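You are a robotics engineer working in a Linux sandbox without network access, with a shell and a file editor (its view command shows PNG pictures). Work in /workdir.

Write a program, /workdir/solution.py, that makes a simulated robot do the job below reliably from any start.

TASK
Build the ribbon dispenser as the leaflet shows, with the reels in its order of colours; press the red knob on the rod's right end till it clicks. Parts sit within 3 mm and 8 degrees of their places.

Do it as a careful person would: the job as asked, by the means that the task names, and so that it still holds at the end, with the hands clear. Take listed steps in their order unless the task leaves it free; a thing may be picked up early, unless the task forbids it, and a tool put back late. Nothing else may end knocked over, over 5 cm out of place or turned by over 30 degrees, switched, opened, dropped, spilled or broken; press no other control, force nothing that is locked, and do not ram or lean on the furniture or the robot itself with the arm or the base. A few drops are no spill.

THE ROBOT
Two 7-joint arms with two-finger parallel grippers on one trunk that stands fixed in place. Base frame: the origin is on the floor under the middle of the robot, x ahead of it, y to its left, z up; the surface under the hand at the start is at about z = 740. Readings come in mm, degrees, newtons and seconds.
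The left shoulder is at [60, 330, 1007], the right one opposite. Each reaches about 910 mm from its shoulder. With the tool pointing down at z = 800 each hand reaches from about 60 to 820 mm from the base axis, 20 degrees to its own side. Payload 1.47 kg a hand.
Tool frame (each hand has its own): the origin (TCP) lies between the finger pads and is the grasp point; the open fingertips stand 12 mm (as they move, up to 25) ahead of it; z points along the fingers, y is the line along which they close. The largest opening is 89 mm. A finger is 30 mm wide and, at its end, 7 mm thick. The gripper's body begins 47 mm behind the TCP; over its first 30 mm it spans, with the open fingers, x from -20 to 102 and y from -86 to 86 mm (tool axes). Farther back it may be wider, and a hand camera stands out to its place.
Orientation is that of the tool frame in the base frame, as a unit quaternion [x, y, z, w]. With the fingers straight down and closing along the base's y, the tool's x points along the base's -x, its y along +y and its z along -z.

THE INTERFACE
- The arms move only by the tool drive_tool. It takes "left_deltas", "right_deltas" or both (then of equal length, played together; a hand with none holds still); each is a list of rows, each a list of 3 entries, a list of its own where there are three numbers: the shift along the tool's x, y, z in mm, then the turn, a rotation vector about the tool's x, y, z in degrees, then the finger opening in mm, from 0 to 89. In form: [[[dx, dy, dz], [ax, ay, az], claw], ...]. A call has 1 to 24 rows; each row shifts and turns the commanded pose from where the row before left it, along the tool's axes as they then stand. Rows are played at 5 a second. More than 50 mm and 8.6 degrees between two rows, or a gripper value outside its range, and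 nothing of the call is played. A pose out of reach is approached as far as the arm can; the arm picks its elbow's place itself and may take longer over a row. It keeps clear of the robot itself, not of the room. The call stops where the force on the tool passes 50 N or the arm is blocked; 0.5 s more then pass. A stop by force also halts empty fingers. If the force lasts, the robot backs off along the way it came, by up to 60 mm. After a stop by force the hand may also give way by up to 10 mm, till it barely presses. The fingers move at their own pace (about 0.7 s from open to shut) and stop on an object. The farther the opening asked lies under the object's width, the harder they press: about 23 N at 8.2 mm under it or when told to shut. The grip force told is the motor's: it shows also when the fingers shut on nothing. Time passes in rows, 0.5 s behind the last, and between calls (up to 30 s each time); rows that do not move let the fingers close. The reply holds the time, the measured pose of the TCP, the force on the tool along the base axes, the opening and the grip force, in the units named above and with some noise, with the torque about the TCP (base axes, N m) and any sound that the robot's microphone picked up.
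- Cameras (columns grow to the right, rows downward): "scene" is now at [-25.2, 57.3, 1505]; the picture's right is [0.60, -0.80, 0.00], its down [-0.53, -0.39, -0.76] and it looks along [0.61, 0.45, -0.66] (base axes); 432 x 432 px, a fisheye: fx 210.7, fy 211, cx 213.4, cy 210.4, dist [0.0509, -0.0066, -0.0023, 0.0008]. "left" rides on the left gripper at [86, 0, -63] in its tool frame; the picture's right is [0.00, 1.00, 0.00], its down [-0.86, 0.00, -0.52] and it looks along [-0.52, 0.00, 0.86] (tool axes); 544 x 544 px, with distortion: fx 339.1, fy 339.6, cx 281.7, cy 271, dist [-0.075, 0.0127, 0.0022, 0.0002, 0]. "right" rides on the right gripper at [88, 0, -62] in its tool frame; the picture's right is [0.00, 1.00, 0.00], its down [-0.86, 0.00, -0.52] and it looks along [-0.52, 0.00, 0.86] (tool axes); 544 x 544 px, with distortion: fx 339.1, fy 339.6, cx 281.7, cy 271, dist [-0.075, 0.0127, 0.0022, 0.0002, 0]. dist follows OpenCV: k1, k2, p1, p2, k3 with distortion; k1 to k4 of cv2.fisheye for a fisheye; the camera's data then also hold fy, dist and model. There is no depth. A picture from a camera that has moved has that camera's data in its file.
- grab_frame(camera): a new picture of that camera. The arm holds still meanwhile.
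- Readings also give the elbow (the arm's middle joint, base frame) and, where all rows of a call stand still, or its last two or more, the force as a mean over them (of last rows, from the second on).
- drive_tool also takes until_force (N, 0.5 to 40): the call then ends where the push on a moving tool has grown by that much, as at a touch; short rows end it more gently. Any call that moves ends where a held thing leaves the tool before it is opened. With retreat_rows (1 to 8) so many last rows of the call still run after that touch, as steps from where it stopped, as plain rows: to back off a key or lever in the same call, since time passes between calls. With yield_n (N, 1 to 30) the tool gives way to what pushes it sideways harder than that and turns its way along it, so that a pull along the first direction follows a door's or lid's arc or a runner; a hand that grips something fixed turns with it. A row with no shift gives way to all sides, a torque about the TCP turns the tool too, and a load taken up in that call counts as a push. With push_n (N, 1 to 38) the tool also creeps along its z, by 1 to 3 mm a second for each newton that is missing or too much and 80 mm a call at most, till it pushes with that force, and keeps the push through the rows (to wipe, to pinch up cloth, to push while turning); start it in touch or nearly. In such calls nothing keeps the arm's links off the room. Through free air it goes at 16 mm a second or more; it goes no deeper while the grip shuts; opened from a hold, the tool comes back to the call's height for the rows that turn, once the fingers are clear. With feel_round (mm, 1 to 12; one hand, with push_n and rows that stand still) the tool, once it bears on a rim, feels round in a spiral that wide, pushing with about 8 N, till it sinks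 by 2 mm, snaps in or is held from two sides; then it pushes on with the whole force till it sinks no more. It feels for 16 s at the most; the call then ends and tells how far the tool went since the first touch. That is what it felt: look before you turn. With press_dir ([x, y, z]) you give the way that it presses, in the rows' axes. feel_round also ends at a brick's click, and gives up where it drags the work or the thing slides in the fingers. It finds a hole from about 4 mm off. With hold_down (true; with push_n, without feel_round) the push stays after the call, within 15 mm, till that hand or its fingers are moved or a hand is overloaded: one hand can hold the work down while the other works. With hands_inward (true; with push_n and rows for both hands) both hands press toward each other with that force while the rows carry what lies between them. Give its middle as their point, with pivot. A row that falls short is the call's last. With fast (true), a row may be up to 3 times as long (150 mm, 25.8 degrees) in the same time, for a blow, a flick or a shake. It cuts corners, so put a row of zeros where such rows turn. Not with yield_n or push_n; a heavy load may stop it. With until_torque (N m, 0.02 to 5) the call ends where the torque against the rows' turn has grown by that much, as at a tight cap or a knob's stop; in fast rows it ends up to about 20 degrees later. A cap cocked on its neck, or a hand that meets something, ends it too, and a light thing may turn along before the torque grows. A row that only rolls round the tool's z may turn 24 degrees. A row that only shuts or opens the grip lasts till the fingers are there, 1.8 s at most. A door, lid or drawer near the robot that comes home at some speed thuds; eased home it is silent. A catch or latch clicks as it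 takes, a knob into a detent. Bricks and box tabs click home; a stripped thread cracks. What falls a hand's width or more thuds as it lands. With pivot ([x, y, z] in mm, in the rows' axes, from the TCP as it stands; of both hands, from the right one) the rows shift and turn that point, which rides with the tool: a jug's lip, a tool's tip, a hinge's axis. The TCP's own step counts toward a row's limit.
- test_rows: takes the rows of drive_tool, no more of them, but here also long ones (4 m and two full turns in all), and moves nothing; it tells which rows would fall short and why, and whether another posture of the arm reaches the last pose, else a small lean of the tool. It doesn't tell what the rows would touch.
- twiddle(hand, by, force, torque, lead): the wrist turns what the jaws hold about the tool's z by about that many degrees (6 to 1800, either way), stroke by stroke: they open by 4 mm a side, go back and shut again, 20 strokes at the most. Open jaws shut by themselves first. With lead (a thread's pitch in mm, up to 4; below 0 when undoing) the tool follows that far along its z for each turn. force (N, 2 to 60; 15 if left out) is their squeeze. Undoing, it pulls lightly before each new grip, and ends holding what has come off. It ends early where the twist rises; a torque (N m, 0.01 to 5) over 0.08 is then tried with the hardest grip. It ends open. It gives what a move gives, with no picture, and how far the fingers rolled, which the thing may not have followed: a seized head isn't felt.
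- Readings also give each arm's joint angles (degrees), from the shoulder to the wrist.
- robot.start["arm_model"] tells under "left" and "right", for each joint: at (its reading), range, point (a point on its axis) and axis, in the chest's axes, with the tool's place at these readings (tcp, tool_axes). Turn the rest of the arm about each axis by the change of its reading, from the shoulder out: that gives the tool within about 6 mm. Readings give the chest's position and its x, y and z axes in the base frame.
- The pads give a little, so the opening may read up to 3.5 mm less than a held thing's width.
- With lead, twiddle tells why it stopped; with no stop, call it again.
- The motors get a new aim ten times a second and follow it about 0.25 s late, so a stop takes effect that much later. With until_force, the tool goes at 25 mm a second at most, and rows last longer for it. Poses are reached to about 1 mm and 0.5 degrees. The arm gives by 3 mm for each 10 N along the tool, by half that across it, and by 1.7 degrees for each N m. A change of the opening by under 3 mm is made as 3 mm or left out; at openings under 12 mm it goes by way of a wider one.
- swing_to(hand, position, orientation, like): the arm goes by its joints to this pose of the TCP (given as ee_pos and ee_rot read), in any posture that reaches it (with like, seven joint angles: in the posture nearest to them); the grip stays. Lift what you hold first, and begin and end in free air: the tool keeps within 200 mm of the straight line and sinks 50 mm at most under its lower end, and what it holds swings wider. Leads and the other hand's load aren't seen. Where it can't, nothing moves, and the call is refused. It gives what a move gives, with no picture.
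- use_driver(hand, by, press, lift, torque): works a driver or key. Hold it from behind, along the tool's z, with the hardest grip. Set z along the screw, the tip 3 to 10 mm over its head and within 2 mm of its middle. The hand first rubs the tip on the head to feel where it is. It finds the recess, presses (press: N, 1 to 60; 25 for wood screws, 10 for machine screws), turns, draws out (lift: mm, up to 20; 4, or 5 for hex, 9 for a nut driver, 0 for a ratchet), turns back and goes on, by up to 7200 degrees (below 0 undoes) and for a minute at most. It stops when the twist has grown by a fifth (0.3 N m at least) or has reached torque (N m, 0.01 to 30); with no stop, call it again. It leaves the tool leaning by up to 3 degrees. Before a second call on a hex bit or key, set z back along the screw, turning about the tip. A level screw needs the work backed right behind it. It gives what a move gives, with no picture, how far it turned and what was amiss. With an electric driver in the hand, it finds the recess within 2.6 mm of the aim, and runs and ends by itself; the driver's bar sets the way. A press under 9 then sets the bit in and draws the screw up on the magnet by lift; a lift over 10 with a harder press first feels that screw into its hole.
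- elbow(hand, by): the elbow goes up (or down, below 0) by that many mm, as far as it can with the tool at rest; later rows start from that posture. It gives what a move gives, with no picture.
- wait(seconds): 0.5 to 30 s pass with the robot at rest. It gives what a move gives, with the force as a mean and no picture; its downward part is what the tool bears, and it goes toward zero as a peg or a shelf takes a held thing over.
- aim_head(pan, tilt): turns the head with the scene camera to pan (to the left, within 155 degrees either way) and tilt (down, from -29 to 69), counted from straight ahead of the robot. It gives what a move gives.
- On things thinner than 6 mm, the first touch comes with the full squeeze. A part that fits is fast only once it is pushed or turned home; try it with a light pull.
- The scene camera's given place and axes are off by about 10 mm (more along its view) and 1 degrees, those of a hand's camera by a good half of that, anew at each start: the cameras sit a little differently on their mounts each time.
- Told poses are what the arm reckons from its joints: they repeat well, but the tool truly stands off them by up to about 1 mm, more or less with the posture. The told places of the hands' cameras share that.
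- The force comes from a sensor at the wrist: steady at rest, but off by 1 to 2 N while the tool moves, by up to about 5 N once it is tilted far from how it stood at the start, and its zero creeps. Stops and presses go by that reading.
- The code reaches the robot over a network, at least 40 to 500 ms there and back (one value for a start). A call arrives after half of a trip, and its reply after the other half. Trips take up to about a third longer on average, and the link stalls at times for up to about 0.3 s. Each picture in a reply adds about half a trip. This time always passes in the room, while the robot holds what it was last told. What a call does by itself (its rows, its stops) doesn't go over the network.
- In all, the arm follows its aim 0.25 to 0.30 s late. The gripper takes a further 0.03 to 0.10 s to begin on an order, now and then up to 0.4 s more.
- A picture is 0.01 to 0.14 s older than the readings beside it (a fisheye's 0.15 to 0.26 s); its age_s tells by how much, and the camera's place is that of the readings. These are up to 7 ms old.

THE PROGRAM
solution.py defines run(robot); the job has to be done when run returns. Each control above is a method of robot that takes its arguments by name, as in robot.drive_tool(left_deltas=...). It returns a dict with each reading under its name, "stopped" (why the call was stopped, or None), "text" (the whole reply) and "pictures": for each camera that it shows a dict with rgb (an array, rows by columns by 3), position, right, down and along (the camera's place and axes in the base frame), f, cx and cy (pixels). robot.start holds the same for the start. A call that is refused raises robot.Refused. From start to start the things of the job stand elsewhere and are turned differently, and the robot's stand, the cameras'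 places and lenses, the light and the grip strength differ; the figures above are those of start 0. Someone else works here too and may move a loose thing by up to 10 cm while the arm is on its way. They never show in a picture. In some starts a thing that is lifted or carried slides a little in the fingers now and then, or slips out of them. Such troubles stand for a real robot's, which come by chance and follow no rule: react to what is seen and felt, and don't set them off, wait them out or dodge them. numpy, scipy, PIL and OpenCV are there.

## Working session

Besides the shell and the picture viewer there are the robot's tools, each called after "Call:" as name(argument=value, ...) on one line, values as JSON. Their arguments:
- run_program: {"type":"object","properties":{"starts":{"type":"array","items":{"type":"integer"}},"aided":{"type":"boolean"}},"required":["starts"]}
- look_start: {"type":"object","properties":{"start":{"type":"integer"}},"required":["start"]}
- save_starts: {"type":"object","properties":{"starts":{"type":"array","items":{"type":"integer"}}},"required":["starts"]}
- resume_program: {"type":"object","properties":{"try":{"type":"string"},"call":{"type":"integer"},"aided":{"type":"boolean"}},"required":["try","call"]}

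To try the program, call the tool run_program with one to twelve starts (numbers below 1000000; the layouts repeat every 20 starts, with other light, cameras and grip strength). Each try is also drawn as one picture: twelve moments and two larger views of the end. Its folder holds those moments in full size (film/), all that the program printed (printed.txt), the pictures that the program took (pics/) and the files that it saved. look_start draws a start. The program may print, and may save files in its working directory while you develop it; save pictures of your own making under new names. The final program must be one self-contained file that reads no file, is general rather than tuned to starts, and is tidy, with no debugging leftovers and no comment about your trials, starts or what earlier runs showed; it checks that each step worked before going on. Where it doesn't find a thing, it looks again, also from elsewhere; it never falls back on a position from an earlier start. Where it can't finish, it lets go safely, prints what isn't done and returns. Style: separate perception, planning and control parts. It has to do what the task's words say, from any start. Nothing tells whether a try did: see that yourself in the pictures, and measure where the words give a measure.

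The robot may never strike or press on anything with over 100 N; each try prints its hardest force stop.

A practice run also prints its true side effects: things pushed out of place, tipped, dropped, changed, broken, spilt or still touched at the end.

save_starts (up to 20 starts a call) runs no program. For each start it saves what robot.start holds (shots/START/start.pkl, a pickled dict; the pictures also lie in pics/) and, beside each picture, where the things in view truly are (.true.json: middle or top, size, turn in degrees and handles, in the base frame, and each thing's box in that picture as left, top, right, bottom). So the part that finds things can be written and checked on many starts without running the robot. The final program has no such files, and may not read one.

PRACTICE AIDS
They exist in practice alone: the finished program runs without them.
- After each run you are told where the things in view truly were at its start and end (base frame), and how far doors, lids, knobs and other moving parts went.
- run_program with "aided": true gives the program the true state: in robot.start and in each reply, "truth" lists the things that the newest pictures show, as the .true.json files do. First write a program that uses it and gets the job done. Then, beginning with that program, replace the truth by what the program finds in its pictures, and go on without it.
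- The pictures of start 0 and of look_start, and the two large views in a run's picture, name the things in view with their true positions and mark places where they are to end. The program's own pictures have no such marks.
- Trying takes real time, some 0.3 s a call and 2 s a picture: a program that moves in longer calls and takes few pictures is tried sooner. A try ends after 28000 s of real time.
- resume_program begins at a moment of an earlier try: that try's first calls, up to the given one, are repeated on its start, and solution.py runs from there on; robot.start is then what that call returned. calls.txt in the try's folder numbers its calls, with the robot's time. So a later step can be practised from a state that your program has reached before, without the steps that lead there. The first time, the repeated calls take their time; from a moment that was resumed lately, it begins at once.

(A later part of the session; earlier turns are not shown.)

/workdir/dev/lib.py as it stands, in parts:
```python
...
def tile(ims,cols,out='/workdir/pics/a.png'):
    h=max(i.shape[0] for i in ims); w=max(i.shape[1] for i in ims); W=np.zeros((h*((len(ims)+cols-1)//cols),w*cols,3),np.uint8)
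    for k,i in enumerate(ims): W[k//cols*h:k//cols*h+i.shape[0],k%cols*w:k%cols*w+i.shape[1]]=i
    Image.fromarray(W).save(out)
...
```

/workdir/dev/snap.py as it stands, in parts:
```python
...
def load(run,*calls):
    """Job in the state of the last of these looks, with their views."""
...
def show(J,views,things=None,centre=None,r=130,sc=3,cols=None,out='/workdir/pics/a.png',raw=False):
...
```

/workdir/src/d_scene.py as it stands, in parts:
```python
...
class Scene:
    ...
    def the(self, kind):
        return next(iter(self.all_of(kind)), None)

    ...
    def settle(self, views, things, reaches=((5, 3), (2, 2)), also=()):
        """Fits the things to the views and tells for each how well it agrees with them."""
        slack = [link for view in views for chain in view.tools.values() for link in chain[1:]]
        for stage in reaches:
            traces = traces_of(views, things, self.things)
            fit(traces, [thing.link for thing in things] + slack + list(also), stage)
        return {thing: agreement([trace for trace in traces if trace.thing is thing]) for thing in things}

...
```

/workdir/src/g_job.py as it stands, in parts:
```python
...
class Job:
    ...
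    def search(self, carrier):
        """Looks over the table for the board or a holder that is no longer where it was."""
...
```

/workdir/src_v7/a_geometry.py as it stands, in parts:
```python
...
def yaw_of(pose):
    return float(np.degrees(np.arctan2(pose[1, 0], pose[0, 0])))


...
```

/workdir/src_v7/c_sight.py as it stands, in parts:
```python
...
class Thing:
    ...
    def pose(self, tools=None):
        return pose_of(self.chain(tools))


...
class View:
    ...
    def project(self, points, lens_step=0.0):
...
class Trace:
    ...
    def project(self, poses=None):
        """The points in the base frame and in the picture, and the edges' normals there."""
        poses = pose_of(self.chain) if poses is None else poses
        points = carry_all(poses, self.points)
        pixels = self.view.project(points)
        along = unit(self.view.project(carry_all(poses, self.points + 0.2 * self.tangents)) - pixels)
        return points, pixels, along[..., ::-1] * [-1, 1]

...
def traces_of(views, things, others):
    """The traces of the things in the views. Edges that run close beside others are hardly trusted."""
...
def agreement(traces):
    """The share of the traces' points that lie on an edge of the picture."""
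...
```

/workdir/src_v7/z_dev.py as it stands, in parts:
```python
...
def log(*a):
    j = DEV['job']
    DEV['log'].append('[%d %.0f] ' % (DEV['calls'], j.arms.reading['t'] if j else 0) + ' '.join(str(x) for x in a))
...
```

View /workdir/runs/029_start101/film.png

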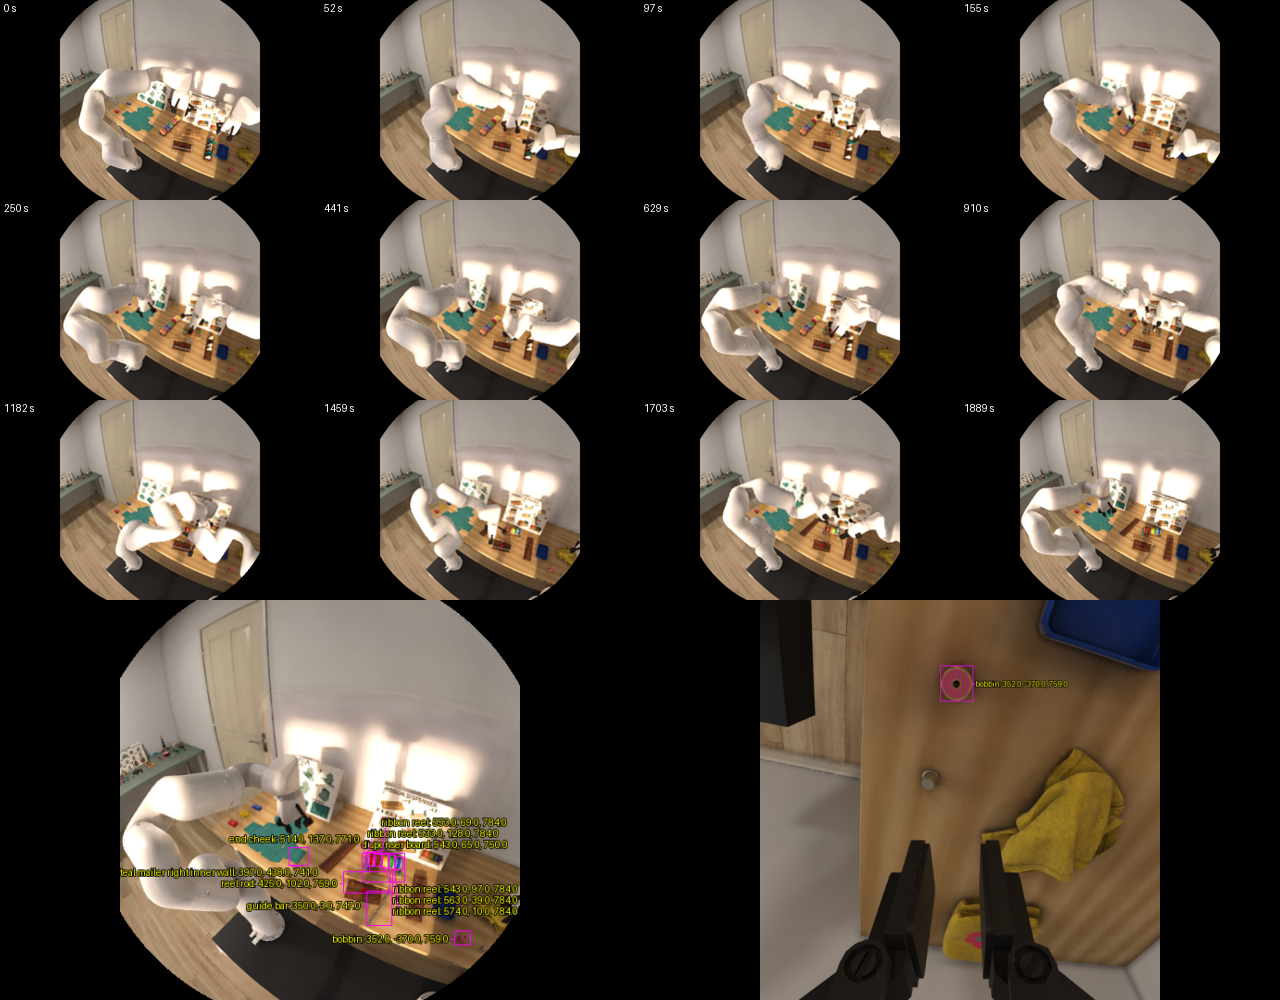

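```bash
cd /workdir && grep -nE "rod holder|sees.* rod" runs/029_start101/log.txt | cut -c1-150 | head -24; cat > dev/t20.py <<'EOF'
exec(open('/workdir/dev/snap.py').read())
J,views=load('029_start101',566); S=J.scene
h=S.the('rod holder')
print(h.pose()[:3,3],yaw_of(h.pose()),[(t.kind,t.pose()[:3,3].round(1)) for t in S.load(h)])
print([(t['name'],np.round(t['centre']),t.get('turn')) for t in J.truth if any(k in t['name'] for k in ('rod','bar'))])
tr=traces_of(views,[h]+S.load(h),S.things)
print([('%s %.2f %d'%(t.thing.kind,agreement([t]),t.trust.sum())) for t in tr])
S.settle(views,[h]+S.load(h),((6,4),(3,2,2)))
tr=traces_of(views,[h]+S.load(h),S.things)
print([('%s %.2f %d'%(t.thing.kind,agreement([t]),t.trust.sum())) for t in tr])
show(J,views,[h]+S.load(h),sc=2,raw=True)
EOF
OMP_NUM_THREADS=1 python3 dev/t20.py
```

```text
14:[31 25] find rod holder True [381.6  89.  740. ] yaw -75.5
125:[136 253] follow [136, 133] rod holder True [386.6  90.2 739.8] yaw -75.6 moved [-0.    0.12  0.02] agree 0.73 slack [ 0.3   0.01 -0.33 -0.03  0.0
144:[155 318] follow [155, 152] rod holder True [386.7  90.  739.8] yaw -75.6 moved [ 0.15 -0.    0.02] agree 0.75 slack [ 0.14  0.01 -0.27 -0.04 -0. 
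163:[175 382] follow [175, 172] rod holder True [386.8  89.9 739.8] yaw -75.7 moved [ 0.12  0.13 -0.11] agree 0.73 slack [ 0.03 -0.19 -0.26  0.01  0.0
211:[231 564] follow [231, 222] rod holder True [385.6  90.1 739.8] yaw -76.3 moved [-0.49 -1.09 -0.56] agree 0.50 slack [ 0.05 -0.04 -0.25  0.03  0.0
229:[251 629] follow [251, 248] rod holder False [385.6  90.1 739.8] yaw -76.3 moved [0. 0. 0.] agree 0.37 slack [ 0.15  0.07 -0.1  -0.02  0.05 -0.03]
230:[251 629] == search rod holder real 1668 cpu 301
233:[255 638] find rod holder True [386.5  90.4 739.8] yaw -76.2
234:[255 638] follow [255] rod holder True [386.1  90.4 739.8] yaw -76.0 moved [-0.08 -0.38  0.24] agree 0.62 slack [-0.02 -0.    0.09 -0.01  0.01 -0.
252:[277 702] follow [274, 277] rod holder True [385.6  89.9 739.8] yaw -76.3 moved [ 0.39 -0.6  -0.3 ] agree 0.46 slack [-0.03  0.15 -0.3   0.01 -0.0
565:[566 1252] follow [566] rod holder False [385.6  89.9 739.8] yaw -76.3 moved [0. 0. 0.] agree 0.36 slack [ 0.    0.    0.09  0.01 -0.01 -0.  ]
566:[566 1252] == search rod holder real 2947 cpu 479
569:[572 1265] find rod holder True [386.3  90.6 739.8] yaw 103.7
570:[572 1265] follow [572] rod holder True [386.   90.5 739.8] yaw 103.8 moved [0.   0.3  0.12] agree 0.57 slack [-0.  0.  0. -0.  0. -0.]
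573:[575 1272] follow [575] rod holder False [386.   90.5 739.8] yaw 103.8 moved [0. 0. 0.] agree 0.33 slack [-0.   -0.   -0.18  0.01 -0.04  0.  ]
574:[575 1272] == search rod holder real 2977 cpu 483
577:[579 1279] find rod holder True [386.1  90.  739.8] yaw 103.7
578:[579 1279] follow [579] rod holder True [386.1  90.  739.8] yaw 103.7 moved [ 0.02 -0.01 -0.03] agree 0.59 slack [ 0.   -0.   -0.01 -0.    0.   -0
581:[583 1288] follow [583] rod holder False [386.1  90.  739.8] yaw 103.7 moved [0. 0. 0.] agree 0.15 slack [-0.    0.13 -0.31 -0.02 -0.1  -0.04]
582:[583 1288] == search rod holder real 3005 cpu 488
585:[587 1294] find rod holder True [385.8  90.4 739.8] yaw 103.8
586:[587 1294] follow [587] rod holder True [385.8  90.4 739.8] yaw 103.8 moved [0.02 0.   0.04] agree 0.59 slack [-0.   -0.    0.01 -0.01  0.   -0.  
589:[590 1302] follow [590] rod holder False [385.8  90.4 739.8] yaw 103.8 moved [0. 0. 0.] agree 0.37 slack [-0.   -0.08 -0.18  0.   -0.07  0.03]
590:[590 1302] == search rod holder real 3030 cpu 492
[385.62  89.91 739.85] -76.29880843562668 [('rod', array([416.4,  98.8, 763.8])), ('knob', array([385.6,  90.1, 758.8])), ('bar', array([354.4,  82.7, 763.8]))]
[('reel rod', array([424., 102., 759.]), None), ('guide bar', array([355.,  83., 764.]), None), ('rod knob', array([386.,  90., 759.]), None), ('rod holder', array([385.,  90., 752.]), None)]
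['rod holder 0.57 171', 'rod 0.10 250', 'knob 0.43 86', 'bar 0.38 144']
['rod holder 0.54 209', 'rod 0.14 249', 'knob 0.61 86', 'bar 0.56 201']
```

View /workdir/pics/a.png

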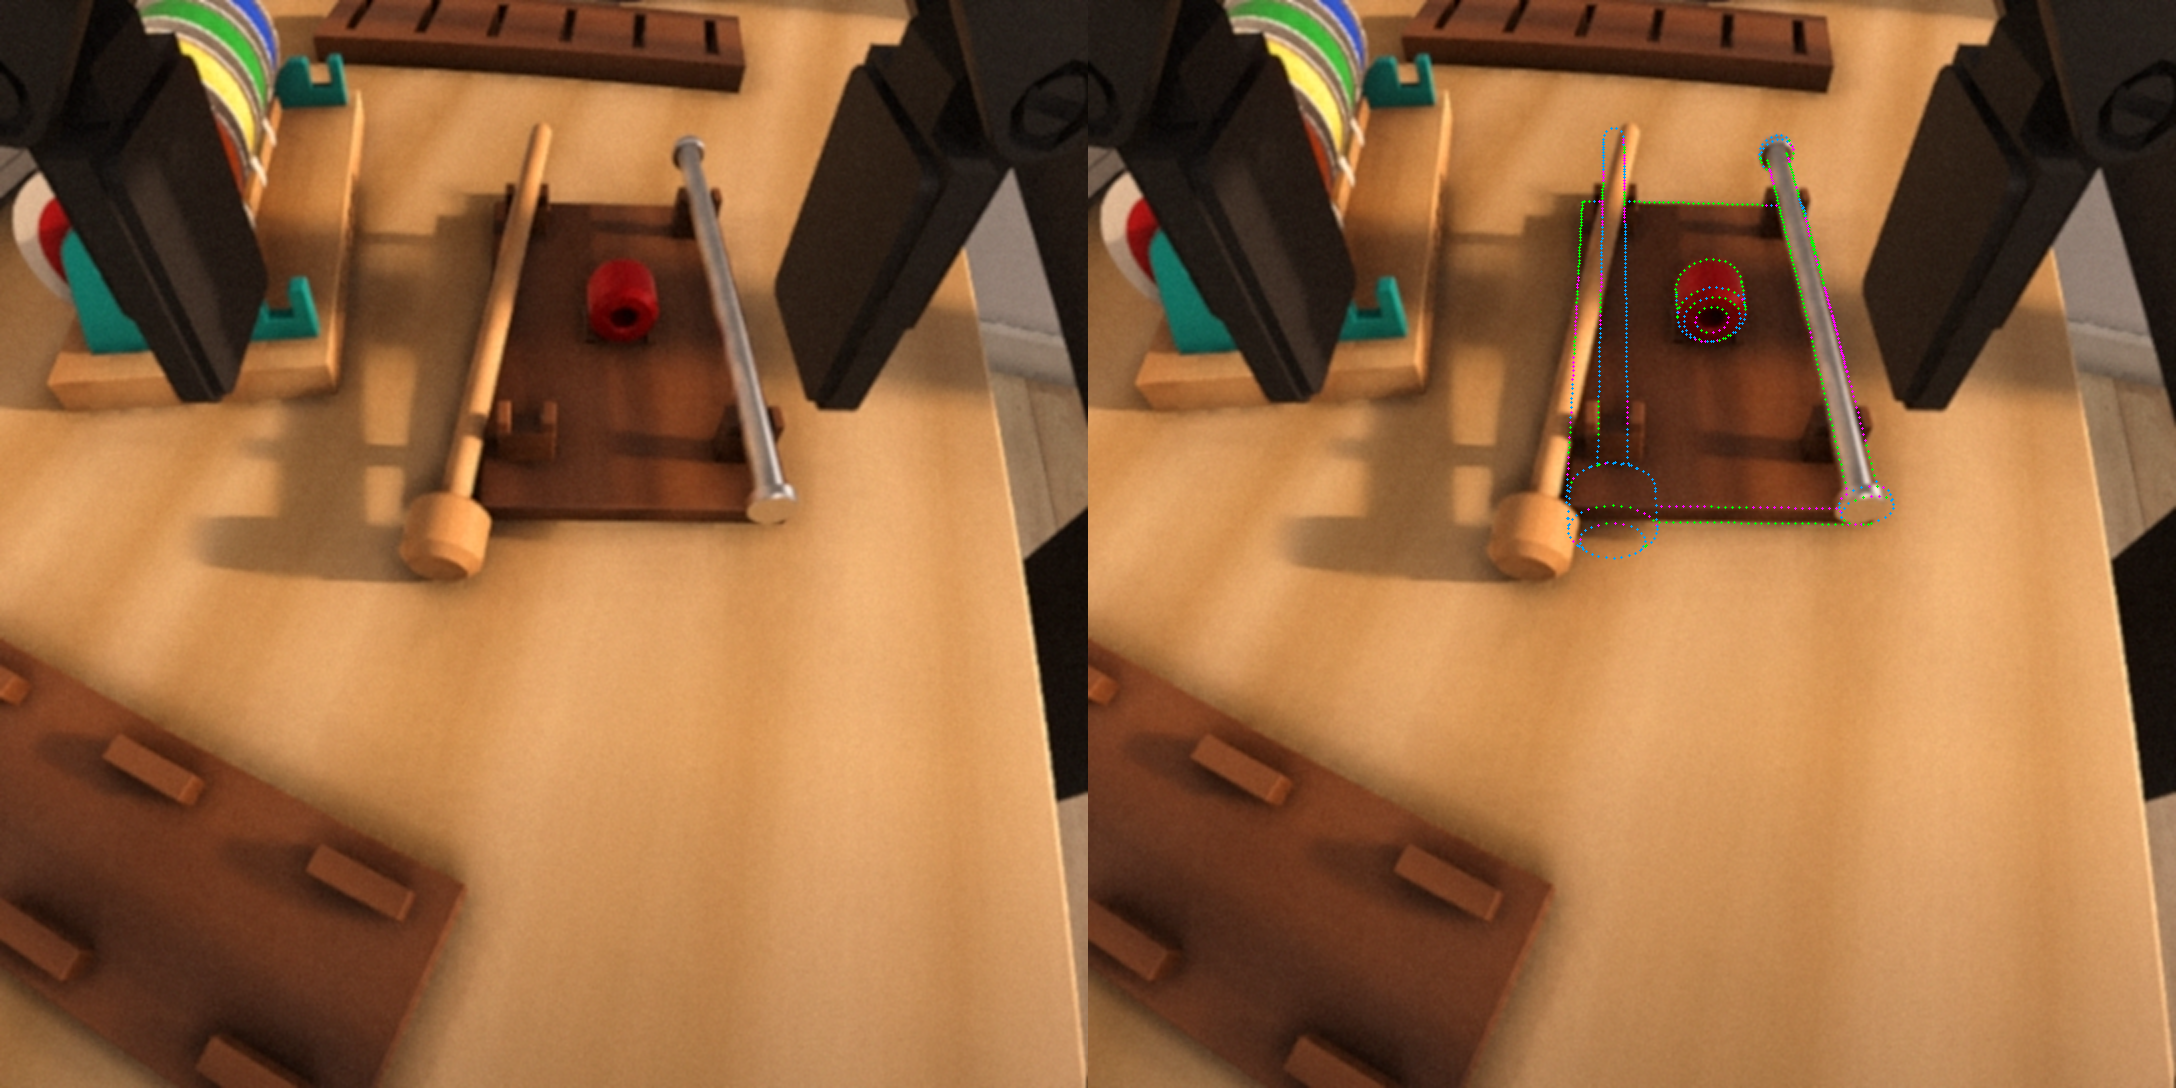

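```bash
cd /workdir && awk -F'[][ ]' '$2>=117 && $2<=123 || $2>=175 && $2<=216 || $2>=231 && $2<=237' runs/029_start101/log.txt | cut -c1-175; cat > dev/t20.py <<'EOF'
exec(open('/workdir/dev/snap.py').read())
J,views=load('029_start101',107,110,114,117); S=J.scene
J2,v2=load('029_start90',186,190,195,198)
ims=[]
for vs,c in ((views,[458,64,748]),(v2,[598,-11,750])):
  for v in vs:
    p=np.clip(v.project(np.array([c],float))[0],120,424).astype(int); im=cv2.resize(v.rgb[p[1]-120:p[1]+120,p[0]-120:p[0]+120],None,fx=2,fy=2,interpolation=cv2.INTER_CUBIC); ims.append(im[::-1,::-1])
tile(ims,4)
EOF
OMP_NUM_THREADS=1 python3 dev/t20.py
```

```text
[117 189] follow [107, 110] board True [542.5  64.5 739.8] yaw -71.0 moved [ 0.43 -0.04  0.05] agree 0.75 slack [ 0.01  0.01  0.22 -0.04 -0.01 -0.05] [ 0.01  0.01  0.22 -0.04 
[117 189] seek [107, 110, 114, 117] divider None True [458.5  64.2 748.4] x [-0.19  0.1  -0.98] z [-0.89  0.4   0.21] agree 0.90 truth [459.  64. 748.]
[117 189] == fetch divider real 605 cpu 43
[117 189] grasp left divider rescue cost 108.3 tilt 1 w 44 50 hold [-22.   0.  12.   0. -78.   0.]
[117 189] grasp right divider rescue cost 90.5 tilt 20 w 44 58 hold [-26.   0.  14.   0. -58.   0.]
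[117 189] == drag divider real 629 cpu 66
[118 223]   r 15  p [ 369.9 -419.8  981.6] e [-0.1  0.2  1.8  0.  -0.3  0. ] F [0.3 0.1 0.5] w 88.7 
[119 226]   l 13  p [464.   61.4 801.4] e [ 0.4 -0.4  0.3 -0.  -0.3 -0. ] F [ 0.56 -0.28 -0.22] w 0.0 
[120 228]   l 12 {'until_force': 2.5} p [464.5  61.2 776.2] e [ 0.9 -0.6 15.1  0.  -0.1 -0. ] F [ 0.5 -0.5  0.7] w 0.0 STOP stopped in row 9 (left hand): the force on the tool
[121 233]   l 20 {'push_n': 4} p [475.5  -1.5 764.4] e [ -0.    1.2 -11.8  -0.1   0.2  -0.2] F [-1.4  3.4  6.6] w 0.0 STOP the hand bears on something
[122 235]   l 5  p [474.5  -2.  801.6] e [ -1.    0.7 -14.6  -0.1   0.2  -0.2] F [ 0.2  0.  -0.1] w 0.0 STOP the pose is out of reach
[122 235] == recover divider real 726 cpu 71
[123 236]   r 2  p [ 370.3 -419.8  980.3] e [ 0.3  0.2  0.5 -0.  -0.4 -0. ] F [ 0.1 -0.2  0.6] w 88.7 
[175 382] follow [172, 164] board True [542.7  64.4 739.8] yaw -71.1 moved [ 0.09 -0.1  -0.06] agree 0.77 slack [ 0.16 -0.24 -0.03  0.02  0.   -0.07] [0. 0. 0. 0. 0. 0.]
[175 382] follow [175, 172] rod holder True [386.8  89.9 739.8] yaw -75.7 moved [ 0.12  0.13 -0.11] agree 0.73 slack [ 0.03 -0.19 -0.26  0.01  0.01  0.04] [ 0.03 -0.19 -0.26  
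[175 382] seek [164, 167, 172, 175] divider None True [462.4  55.3 748.1] x [ 0.18 -0.1   0.98] z [-0.84  0.5   0.2 ] agree 0.82 truth [463.  55. 748.]
[175 382] == fetch divider real 1114 cpu 151
[175 382] grasp left divider rescue cost 106.6 tilt 20 w 44 50 hold [ 23.   0.  21. 136.   0. 118.]
[175 382] grasp right divider rescue cost 101.2 tilt 20 w 44 50 hold [ 23.   0.  19.  88.   0. 157.]
[175 382] grasp right divider rescue cost 101.2 tilt 20 w 44 50 hold [ 23.   0.  19.  88.   0. 157.]
[178 419]   r 30  p [452.8  60.9 834.4] e [ 0.1 -0.5 -0.   0.  -0.1  0. ] F [0.76 0.18 0.39] w 88.7 
[179 419] sees [179] divider True [-0.29  0.14 -0.25 -0.02  0.77 -0.31] agree 0.84
[180 422]   r 5 {'until_force': 4.0} p [464.5  54.1 796.8] e [-0.5  0.3 -0.3 -0.1  0.3 -0. ] F [0.1 0.3 0.5] w 50.0 
[181 422] sees [181] divider True [-0.46  0.17 -0.11 -0.21  0.25  0.99] agree 0.70
[182 424]   r 4 {'until_force': 4.0} p [471.5  51.7 775.4] e [-1.2  1.6  4.3  0.7 -0.3  0.2] F [-0.7 -0.8  1.4] w 50.0 STOP stopped in row 4 (right hand): the force on the too
[183 425]   r 4  p [453.6  61.  834.2] e [-0.1  0.5 -0.4  0.   0.1 -0.2] F [ 0.5 -0.1  0.2] w 50.0 
[183 425] grasp right divider rescue cost 111.0 tilt 20 w 44 50 hold [23.  0. 21.  0. 98.  0.]
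[186 448]   r 30  p [493.4  39.4 835. ] e [ 0.1 -0.1  0.4 -0.1  0.1  0. ] F [ 0.26 -0.28  0.78] w 88.7 
[188 450] sees [188] divider True [ 0.01  0.04 -0.22 -0.09 -1.18  0.28] agree 0.85
[189 453]   r 7 {'until_force': 4.0} p [474.6  48.4 780.4] e [-0.1 -0.1  0.3 -0.3 -0.  -0. ] F [ 0.7 -1.2  2.3] w 50.0 
[190 453] sees [190] divider True [-0.39  0.25 -0.35 -0.02 -0.88 -0.12] agree 0.80
[191 454]   r 2 {'until_force': 4.0} p [474.7  48.9 780.4] e [ 2.3 -0.8  9.  -0.3 -0.3  0.2] F [0.4 0.1 2. ] w 50.0 STOP stopped in row 2 (right hand): the force on the tool c
[192 455]   r 4  p [491.5  39.5 835.4] e [ 0.7  0.1  0.1 -0.   0.  -0.2] F [0.4 0.  0.6] w 50.0 
[192 455] grasp right divider rescue cost 107.4 tilt 0 w 44 50 hold [ 19.   0.  28. 115.   0. 139.]
[195 477]   r 27  p [464.7  53.9 835.3] e [-0.4 -0.3 -0.6  0.   0.3 -0. ] F [ 0.46 -0.14  0.63] w 88.7 
[196 477] sees [196] divider True [-0.63  0.22  0.45 -0.16 -0.68  0.31] agree 0.83
[197 480]   r 7 {'until_force': 4.0} p [464.1  54.8 783. ] e [-0.5  0.1 -0.8 -0.4 -0.  -0.1] F [0.1 0.  0.8] w 50.0 
[198 480] sees [198] divider True [-0.52  0.38 -0.05 -0.01  0.15  0.14] agree 0.72
[199 481]   r 3 {'until_force': 4.0} p [464.4  54.3 777.2] e [-0.9  0.1  8.  -0.3  0.4  0. ] F [0.3 0.  1. ] w 50.0 STOP stopped in row 3 (right hand): the force on the tool c
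[200 482]   r 4  p [464.8  55.2 835.8] e [-0.2  0.1 -0.1 -0.2  0.  -0.1] F [ 0.2 -0.3  0.5] w 50.0 
[200 482] grasp right divider rescue cost 116.1 tilt 20 w 44 50 hold [ 23.   0.  21. 136.   0. 118.]
[202 502]   r 5  p [492.8  39.  834.3] e [ 0.2  0.5 -0.3  0.2 -0.  -0.1] F [-0.01 -0.18  0.75] w 88.7 
[203 502] sees [203] divider True [-0.76  0.13  0.53 -0.26 -0.32  0.06] agree 0.75
[204 505]   r 7 {'until_force': 4.0} p [475.   48.3 780.6] e [ 0.6 -0.3  0.9  0.1 -0.1  0.3] F [ 0.8 -1.6  3.5] w 50.0 
[205 505] sees [205] divider True [-0.4   0.37  0.54 -0.17 -0.27  0.27] agree 0.75
[206 507]   r 2 {'until_force': 4.0} p [475.1  50.3 780.1] e [ 3.  -0.   8.3  0.8  0.3 -0.1] F [-0.6 -1.3  2.8] w 50.0 STOP stopped in row 2 (right hand): the force on the too
[207 508]   r 4  p [491.8  38.9 834.6] e [ 0.5  0.   0.1  0.2 -0.   0. ] F [ 0.3 -0.2  0.7] w 50.0 
[207 508] grasp right divider rescue cost 118.7 tilt 20 w 44 50 hold [23.  0. 21.  0. 99.  0.]
[210 533]   r 25  p [491.8  39.2 834.1] e [-0.5  0.2 -0.6 -0.  -0.1  0. ] F [ 0.17 -0.23  0.92] w 88.7 
[211 533] sees [211] divider True [-0.18 -0.02 -0.21 -0.11 -1.32  0.28] agree 0.87
[212 536]   r 7 {'until_force': 4.0} p [474.7  47.6 780.7] e [-0.1 -0.7  0.7 -0.  -0.1 -0.3] F [-0.3 -0.6  2.6] w 50.0 
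[213 536] sees [213] divider True [-0.06  0.23 -0.25 -0.11 -0.91 -0.36] agree 0.81
[214 537]   r 2 {'until_force': 4.0} p [474.9  48.6 780. ] e [ 2.4 -1.   8.2  0.  -0.6  0.2] F [ 0.  -1.1  2.4] w 50.0 STOP stopped in row 2 (right hand): the force on the too
[215 538]   r 4  p [491.6  39.6 834.8] e [ 0.3  0.5 -0.1 -0.1  0.2  0.2] F [ 0.1 -0.4  0.5] w 50.0 
[215 538] == recover divider real 1471 cpu 256
[216 542]   r 14  p [ 371.  -420.1  980.9] e [ 1.  -0.1  1.1  0.1 -0.1 -0.2] F [0.2 0.3 0.4] w 50.0 
[231 564] follow [219, 227] board True [542.8  64.6 739.8] yaw -71.1 moved [-0.12  0.11  0.04] agree 0.77 slack [-0.17  0.05  0.02 -0.03 -0.08  0.01] [0. 0. 0. 0. 0. 0.]
[231 564] follow [231, 222] rod holder True [385.6  90.1 739.8] yaw -76.3 moved [-0.49 -1.09 -0.56] agree 0.50 slack [ 0.05 -0.04 -0.25  0.03  0.01 -0.01] [0. 0. 0. 0. 0. 0.]
[231 564] seek [219, 222, 227, 231] divider None True [462.6  55.4 747.6] x [-0.18  0.1  -0.98] z [-0.84  0.5   0.2 ] agree 0.80 truth [463.  56. 748.]
[231 564] == fetch divider real 1520 cpu 264
[231 564] grasp left divider rescue cost 112.0 tilt 23 w 54 60 hold [-24.   4.  27.  78. -54. -54.]
[231 564] == drag divider real 1575 cpu 291
[232 597]   r 14  p [ 369.9 -420.4  980.2] e [-0.1 -0.4  0.4  0.1 -0.1 -0.1] F [ 0.5 -0.1  0.6] w 88.7 
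[233 601]   l 13  p [467.1  51.7 799.3] e [-0.2 -0.6 -0.9 -0.2  0.2  0.1] F [ 0.5  -0.61 -0.23] w 0.0 
[234 603]   l 11 {'until_force': 2.5} p [467.1  51.7 775.2] e [-0.2 -0.6 15.  -0.2  0.2  0.1] F [ 0.2 -0.3  0.3] w 0.0 STOP stopped in row 8 (left hand): the force on the tool
[235 608]   l 20 {'push_n': 4} p [477.7 -11.9 768.8] e [-0.7  0.3 -6.4 -0.   0.   0. ] F [ 0.2 -0.1  0.1] w 0.0 STOP the pose is out of reach
[236 609]   l 5  p [477.4 -10.8 809. ] e [-0.3  1.1  0.2 -0.   0.   0. ] F [0.3 0.  0. ] w 0.0 
[236 609] == recover divider real 1635 cpu 297
[237 610]   r 2  p [ 370.  -420.   980.1] e [ 0.   0.   0.3  0.1 -0.2 -0.1] F [0.2 0.1 0.6] w 88.7 
```

View /workdir/pics/a.png

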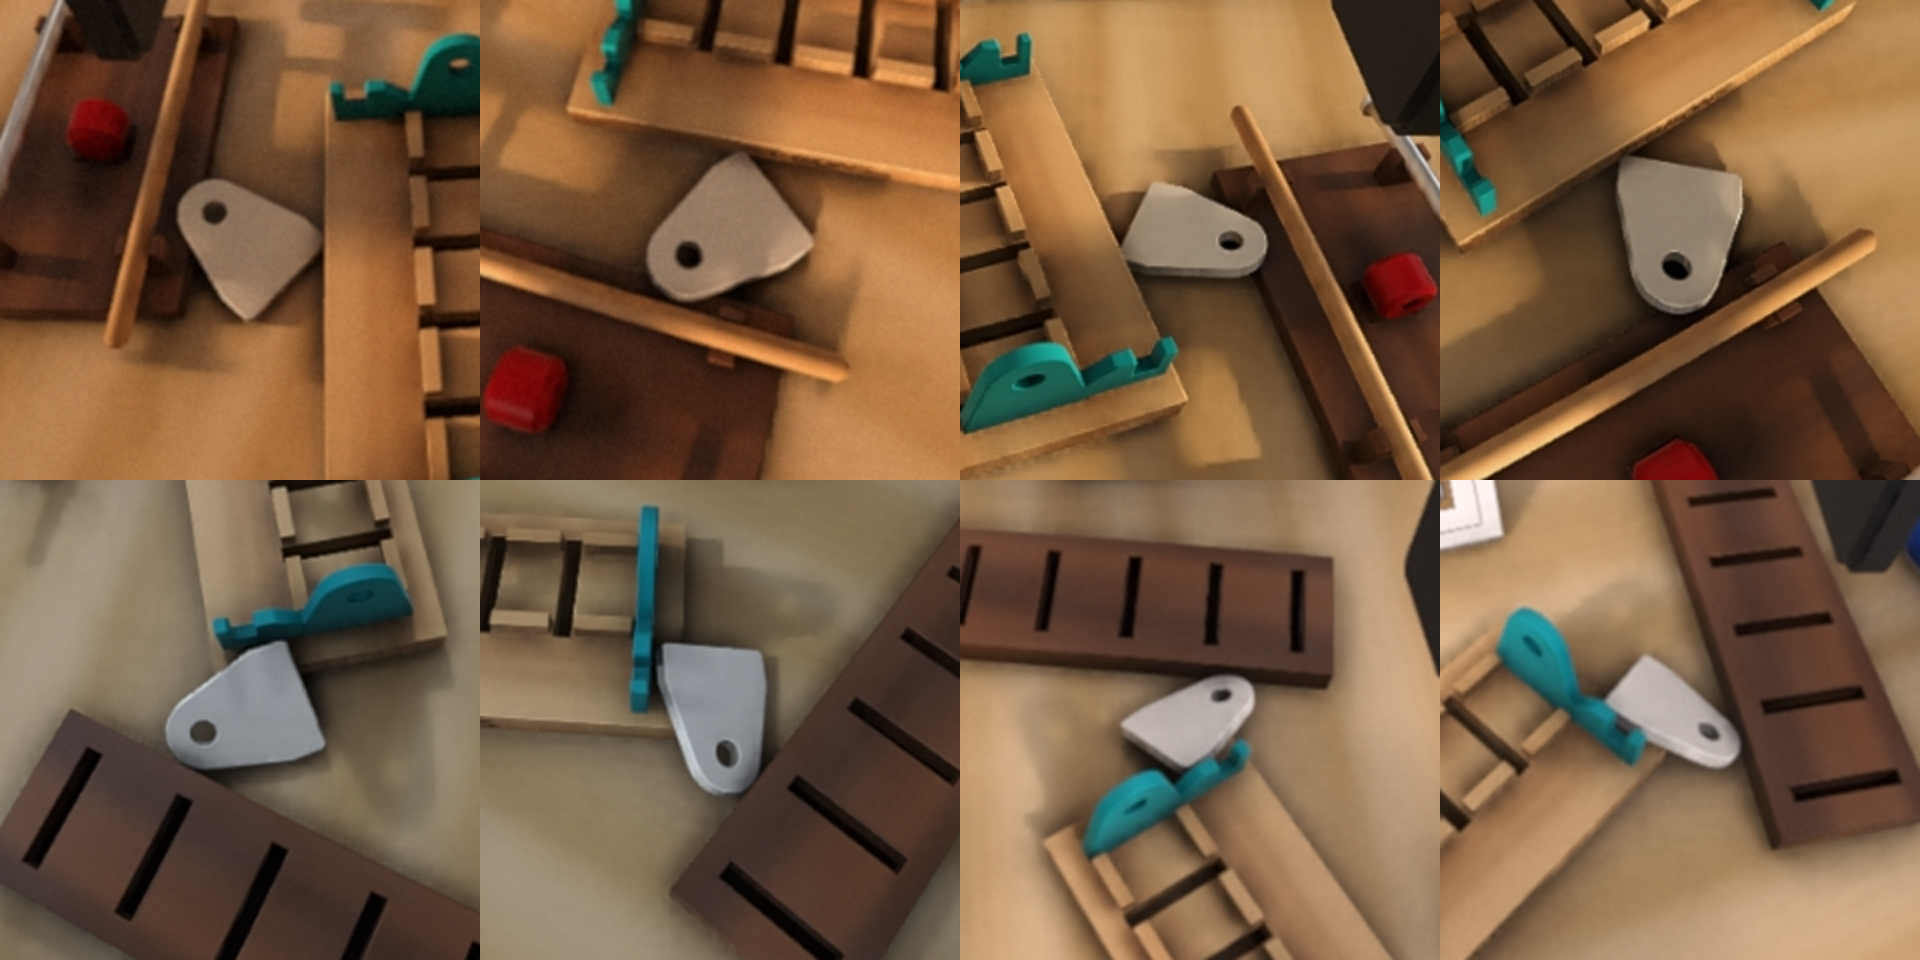

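```bash
cd /workdir && python3 - <<'EOF'
import glob,re
for f in sorted(glob.glob('runs/0[12]*/log.txt')):
    last={}
    for l in open(f):
        m=re.search(r'(find|follow \[.*?\]) (board|\w+ holder) True \[\s*([-\d.]+)\s+([-\d.]+).*?yaw ([-\d.]+)',l)
        if m:
            k=m.group(2); p=[float(x) for x in m.groups()[2:]]
            if m.group(1)=='find' and k in last and int(l.split()[0][1:])>40:
                q=last[k]; print(f[5:17],l.split()[0],k,'moved %.0f turn %.0f'%(((p[0]-q[0])**2+(p[1]-q[1])**2)**.5,(p[2]-q[2]+180)%360-180))
            last[k]=p
EOF
cat dev/sab.py; sed -n '/def home_in/,/+4p/p' src/d_scene.py | head -5
```

```text
010_start1/l [72 plate holder moved 1 turn 0
010_start1/l [371 board moved 20 turn 13
011_start4/l [92 plate holder moved 2 turn -0
011_start7/l [100 plate holder moved 1 turn 0
011_start7/l [132 plate holder moved 1 turn 0
017_start23/ [41 board moved 94 turn 2
017_start27/ [426 rod holder moved 1 turn 0
017_start27/ [436 rod holder moved 2 turn 0
017_start27/ [446 rod holder moved 2 turn 0
017_start27/ [456 rod holder moved 2 turn 0
017_start27/ [466 rod holder moved 2 turn 0
017_start29/ [53 board moved 8 turn 52
019_start37/ [381 board moved 20 turn 0
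020_start49/ [50 board moved 4 turn 0
020_start49/ [276 board moved 1 turn 0
025_start62/ [647 board moved 1 turn -0
026_start67/ [51 board moved 18 turn 149
026_start74/ [54 board moved 3 turn 93
029_start101 [255 rod holder moved 1 turn 0
029_start101 [572 rod holder moved 1 turn -180
029_start101 [579 rod holder moved 1 turn -0
029_start101 [587 rod holder moved 1 turn 0
029_start101 [595 rod holder moved 0 turn -0
029_start101 [602 rod holder moved 0 turn 0
MISHAPS = 40
SAB = dict(rng=np.random.default_rng(int(time.time() * 1000) % 2**32), left=None, part=None, done=set(), p=0.35)
def _sab_drive(s, **kw):
    j = DEV['job']; cut = False
    for h in list(j.arms.holding):
        part = j.planner.held_by(h); key = h + '_deltas'
        if part is None or key not in kw or part.kind == 'board': continue
        if part not in SAB['done']:
            SAB['done'].add(part); SAB['part'] = part
            SAB['left'] = int(SAB['rng'].uniform(16, 46)) if SAB['rng'].random() < SAB['p'] else None
        if SAB['left'] is not None and SAB['part'] is part and 'until_force' not in kw:
            rows, k = kw[key], SAB['left']
            if k < min(len(rows), 19):
                w = min(j.arms.holding[h] + 10, 89); z = [0, 0, 0]
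                kw[key] = rows[:k] + [[a, b, w] for a, b, _ in rows[k:k + 2]] + [[z, z, w], [z, z, 0], [z, z, 0]]
                SAB['left'] = None; cut = True
            else: SAB['left'] = max(k - len(rows), 0)
    out = Rec.__getattr__(s, 'drive_tool')(**kw)
    if cut:
        out = Rec.__getattr__(s, 'wait')(seconds=0.8); out['stopped'] = 'dev drop'; log('DROP', SAB['part'].kind)
    return out
Rec.drive_tool = _sab_drive
    def home_in(self, views, carrier, span=9.0):
        """Brings a roughly known carrier and its load on to the edges. Tells the agreement."""
        shares = []
        group = [carrier] + self.load(carrier)
        sweep(traces_of(views, group, self.things), carrier.link, (span, span, 0, 0, 0, 4), (1.5, 1.5, 1, 1, 1, 1))
```

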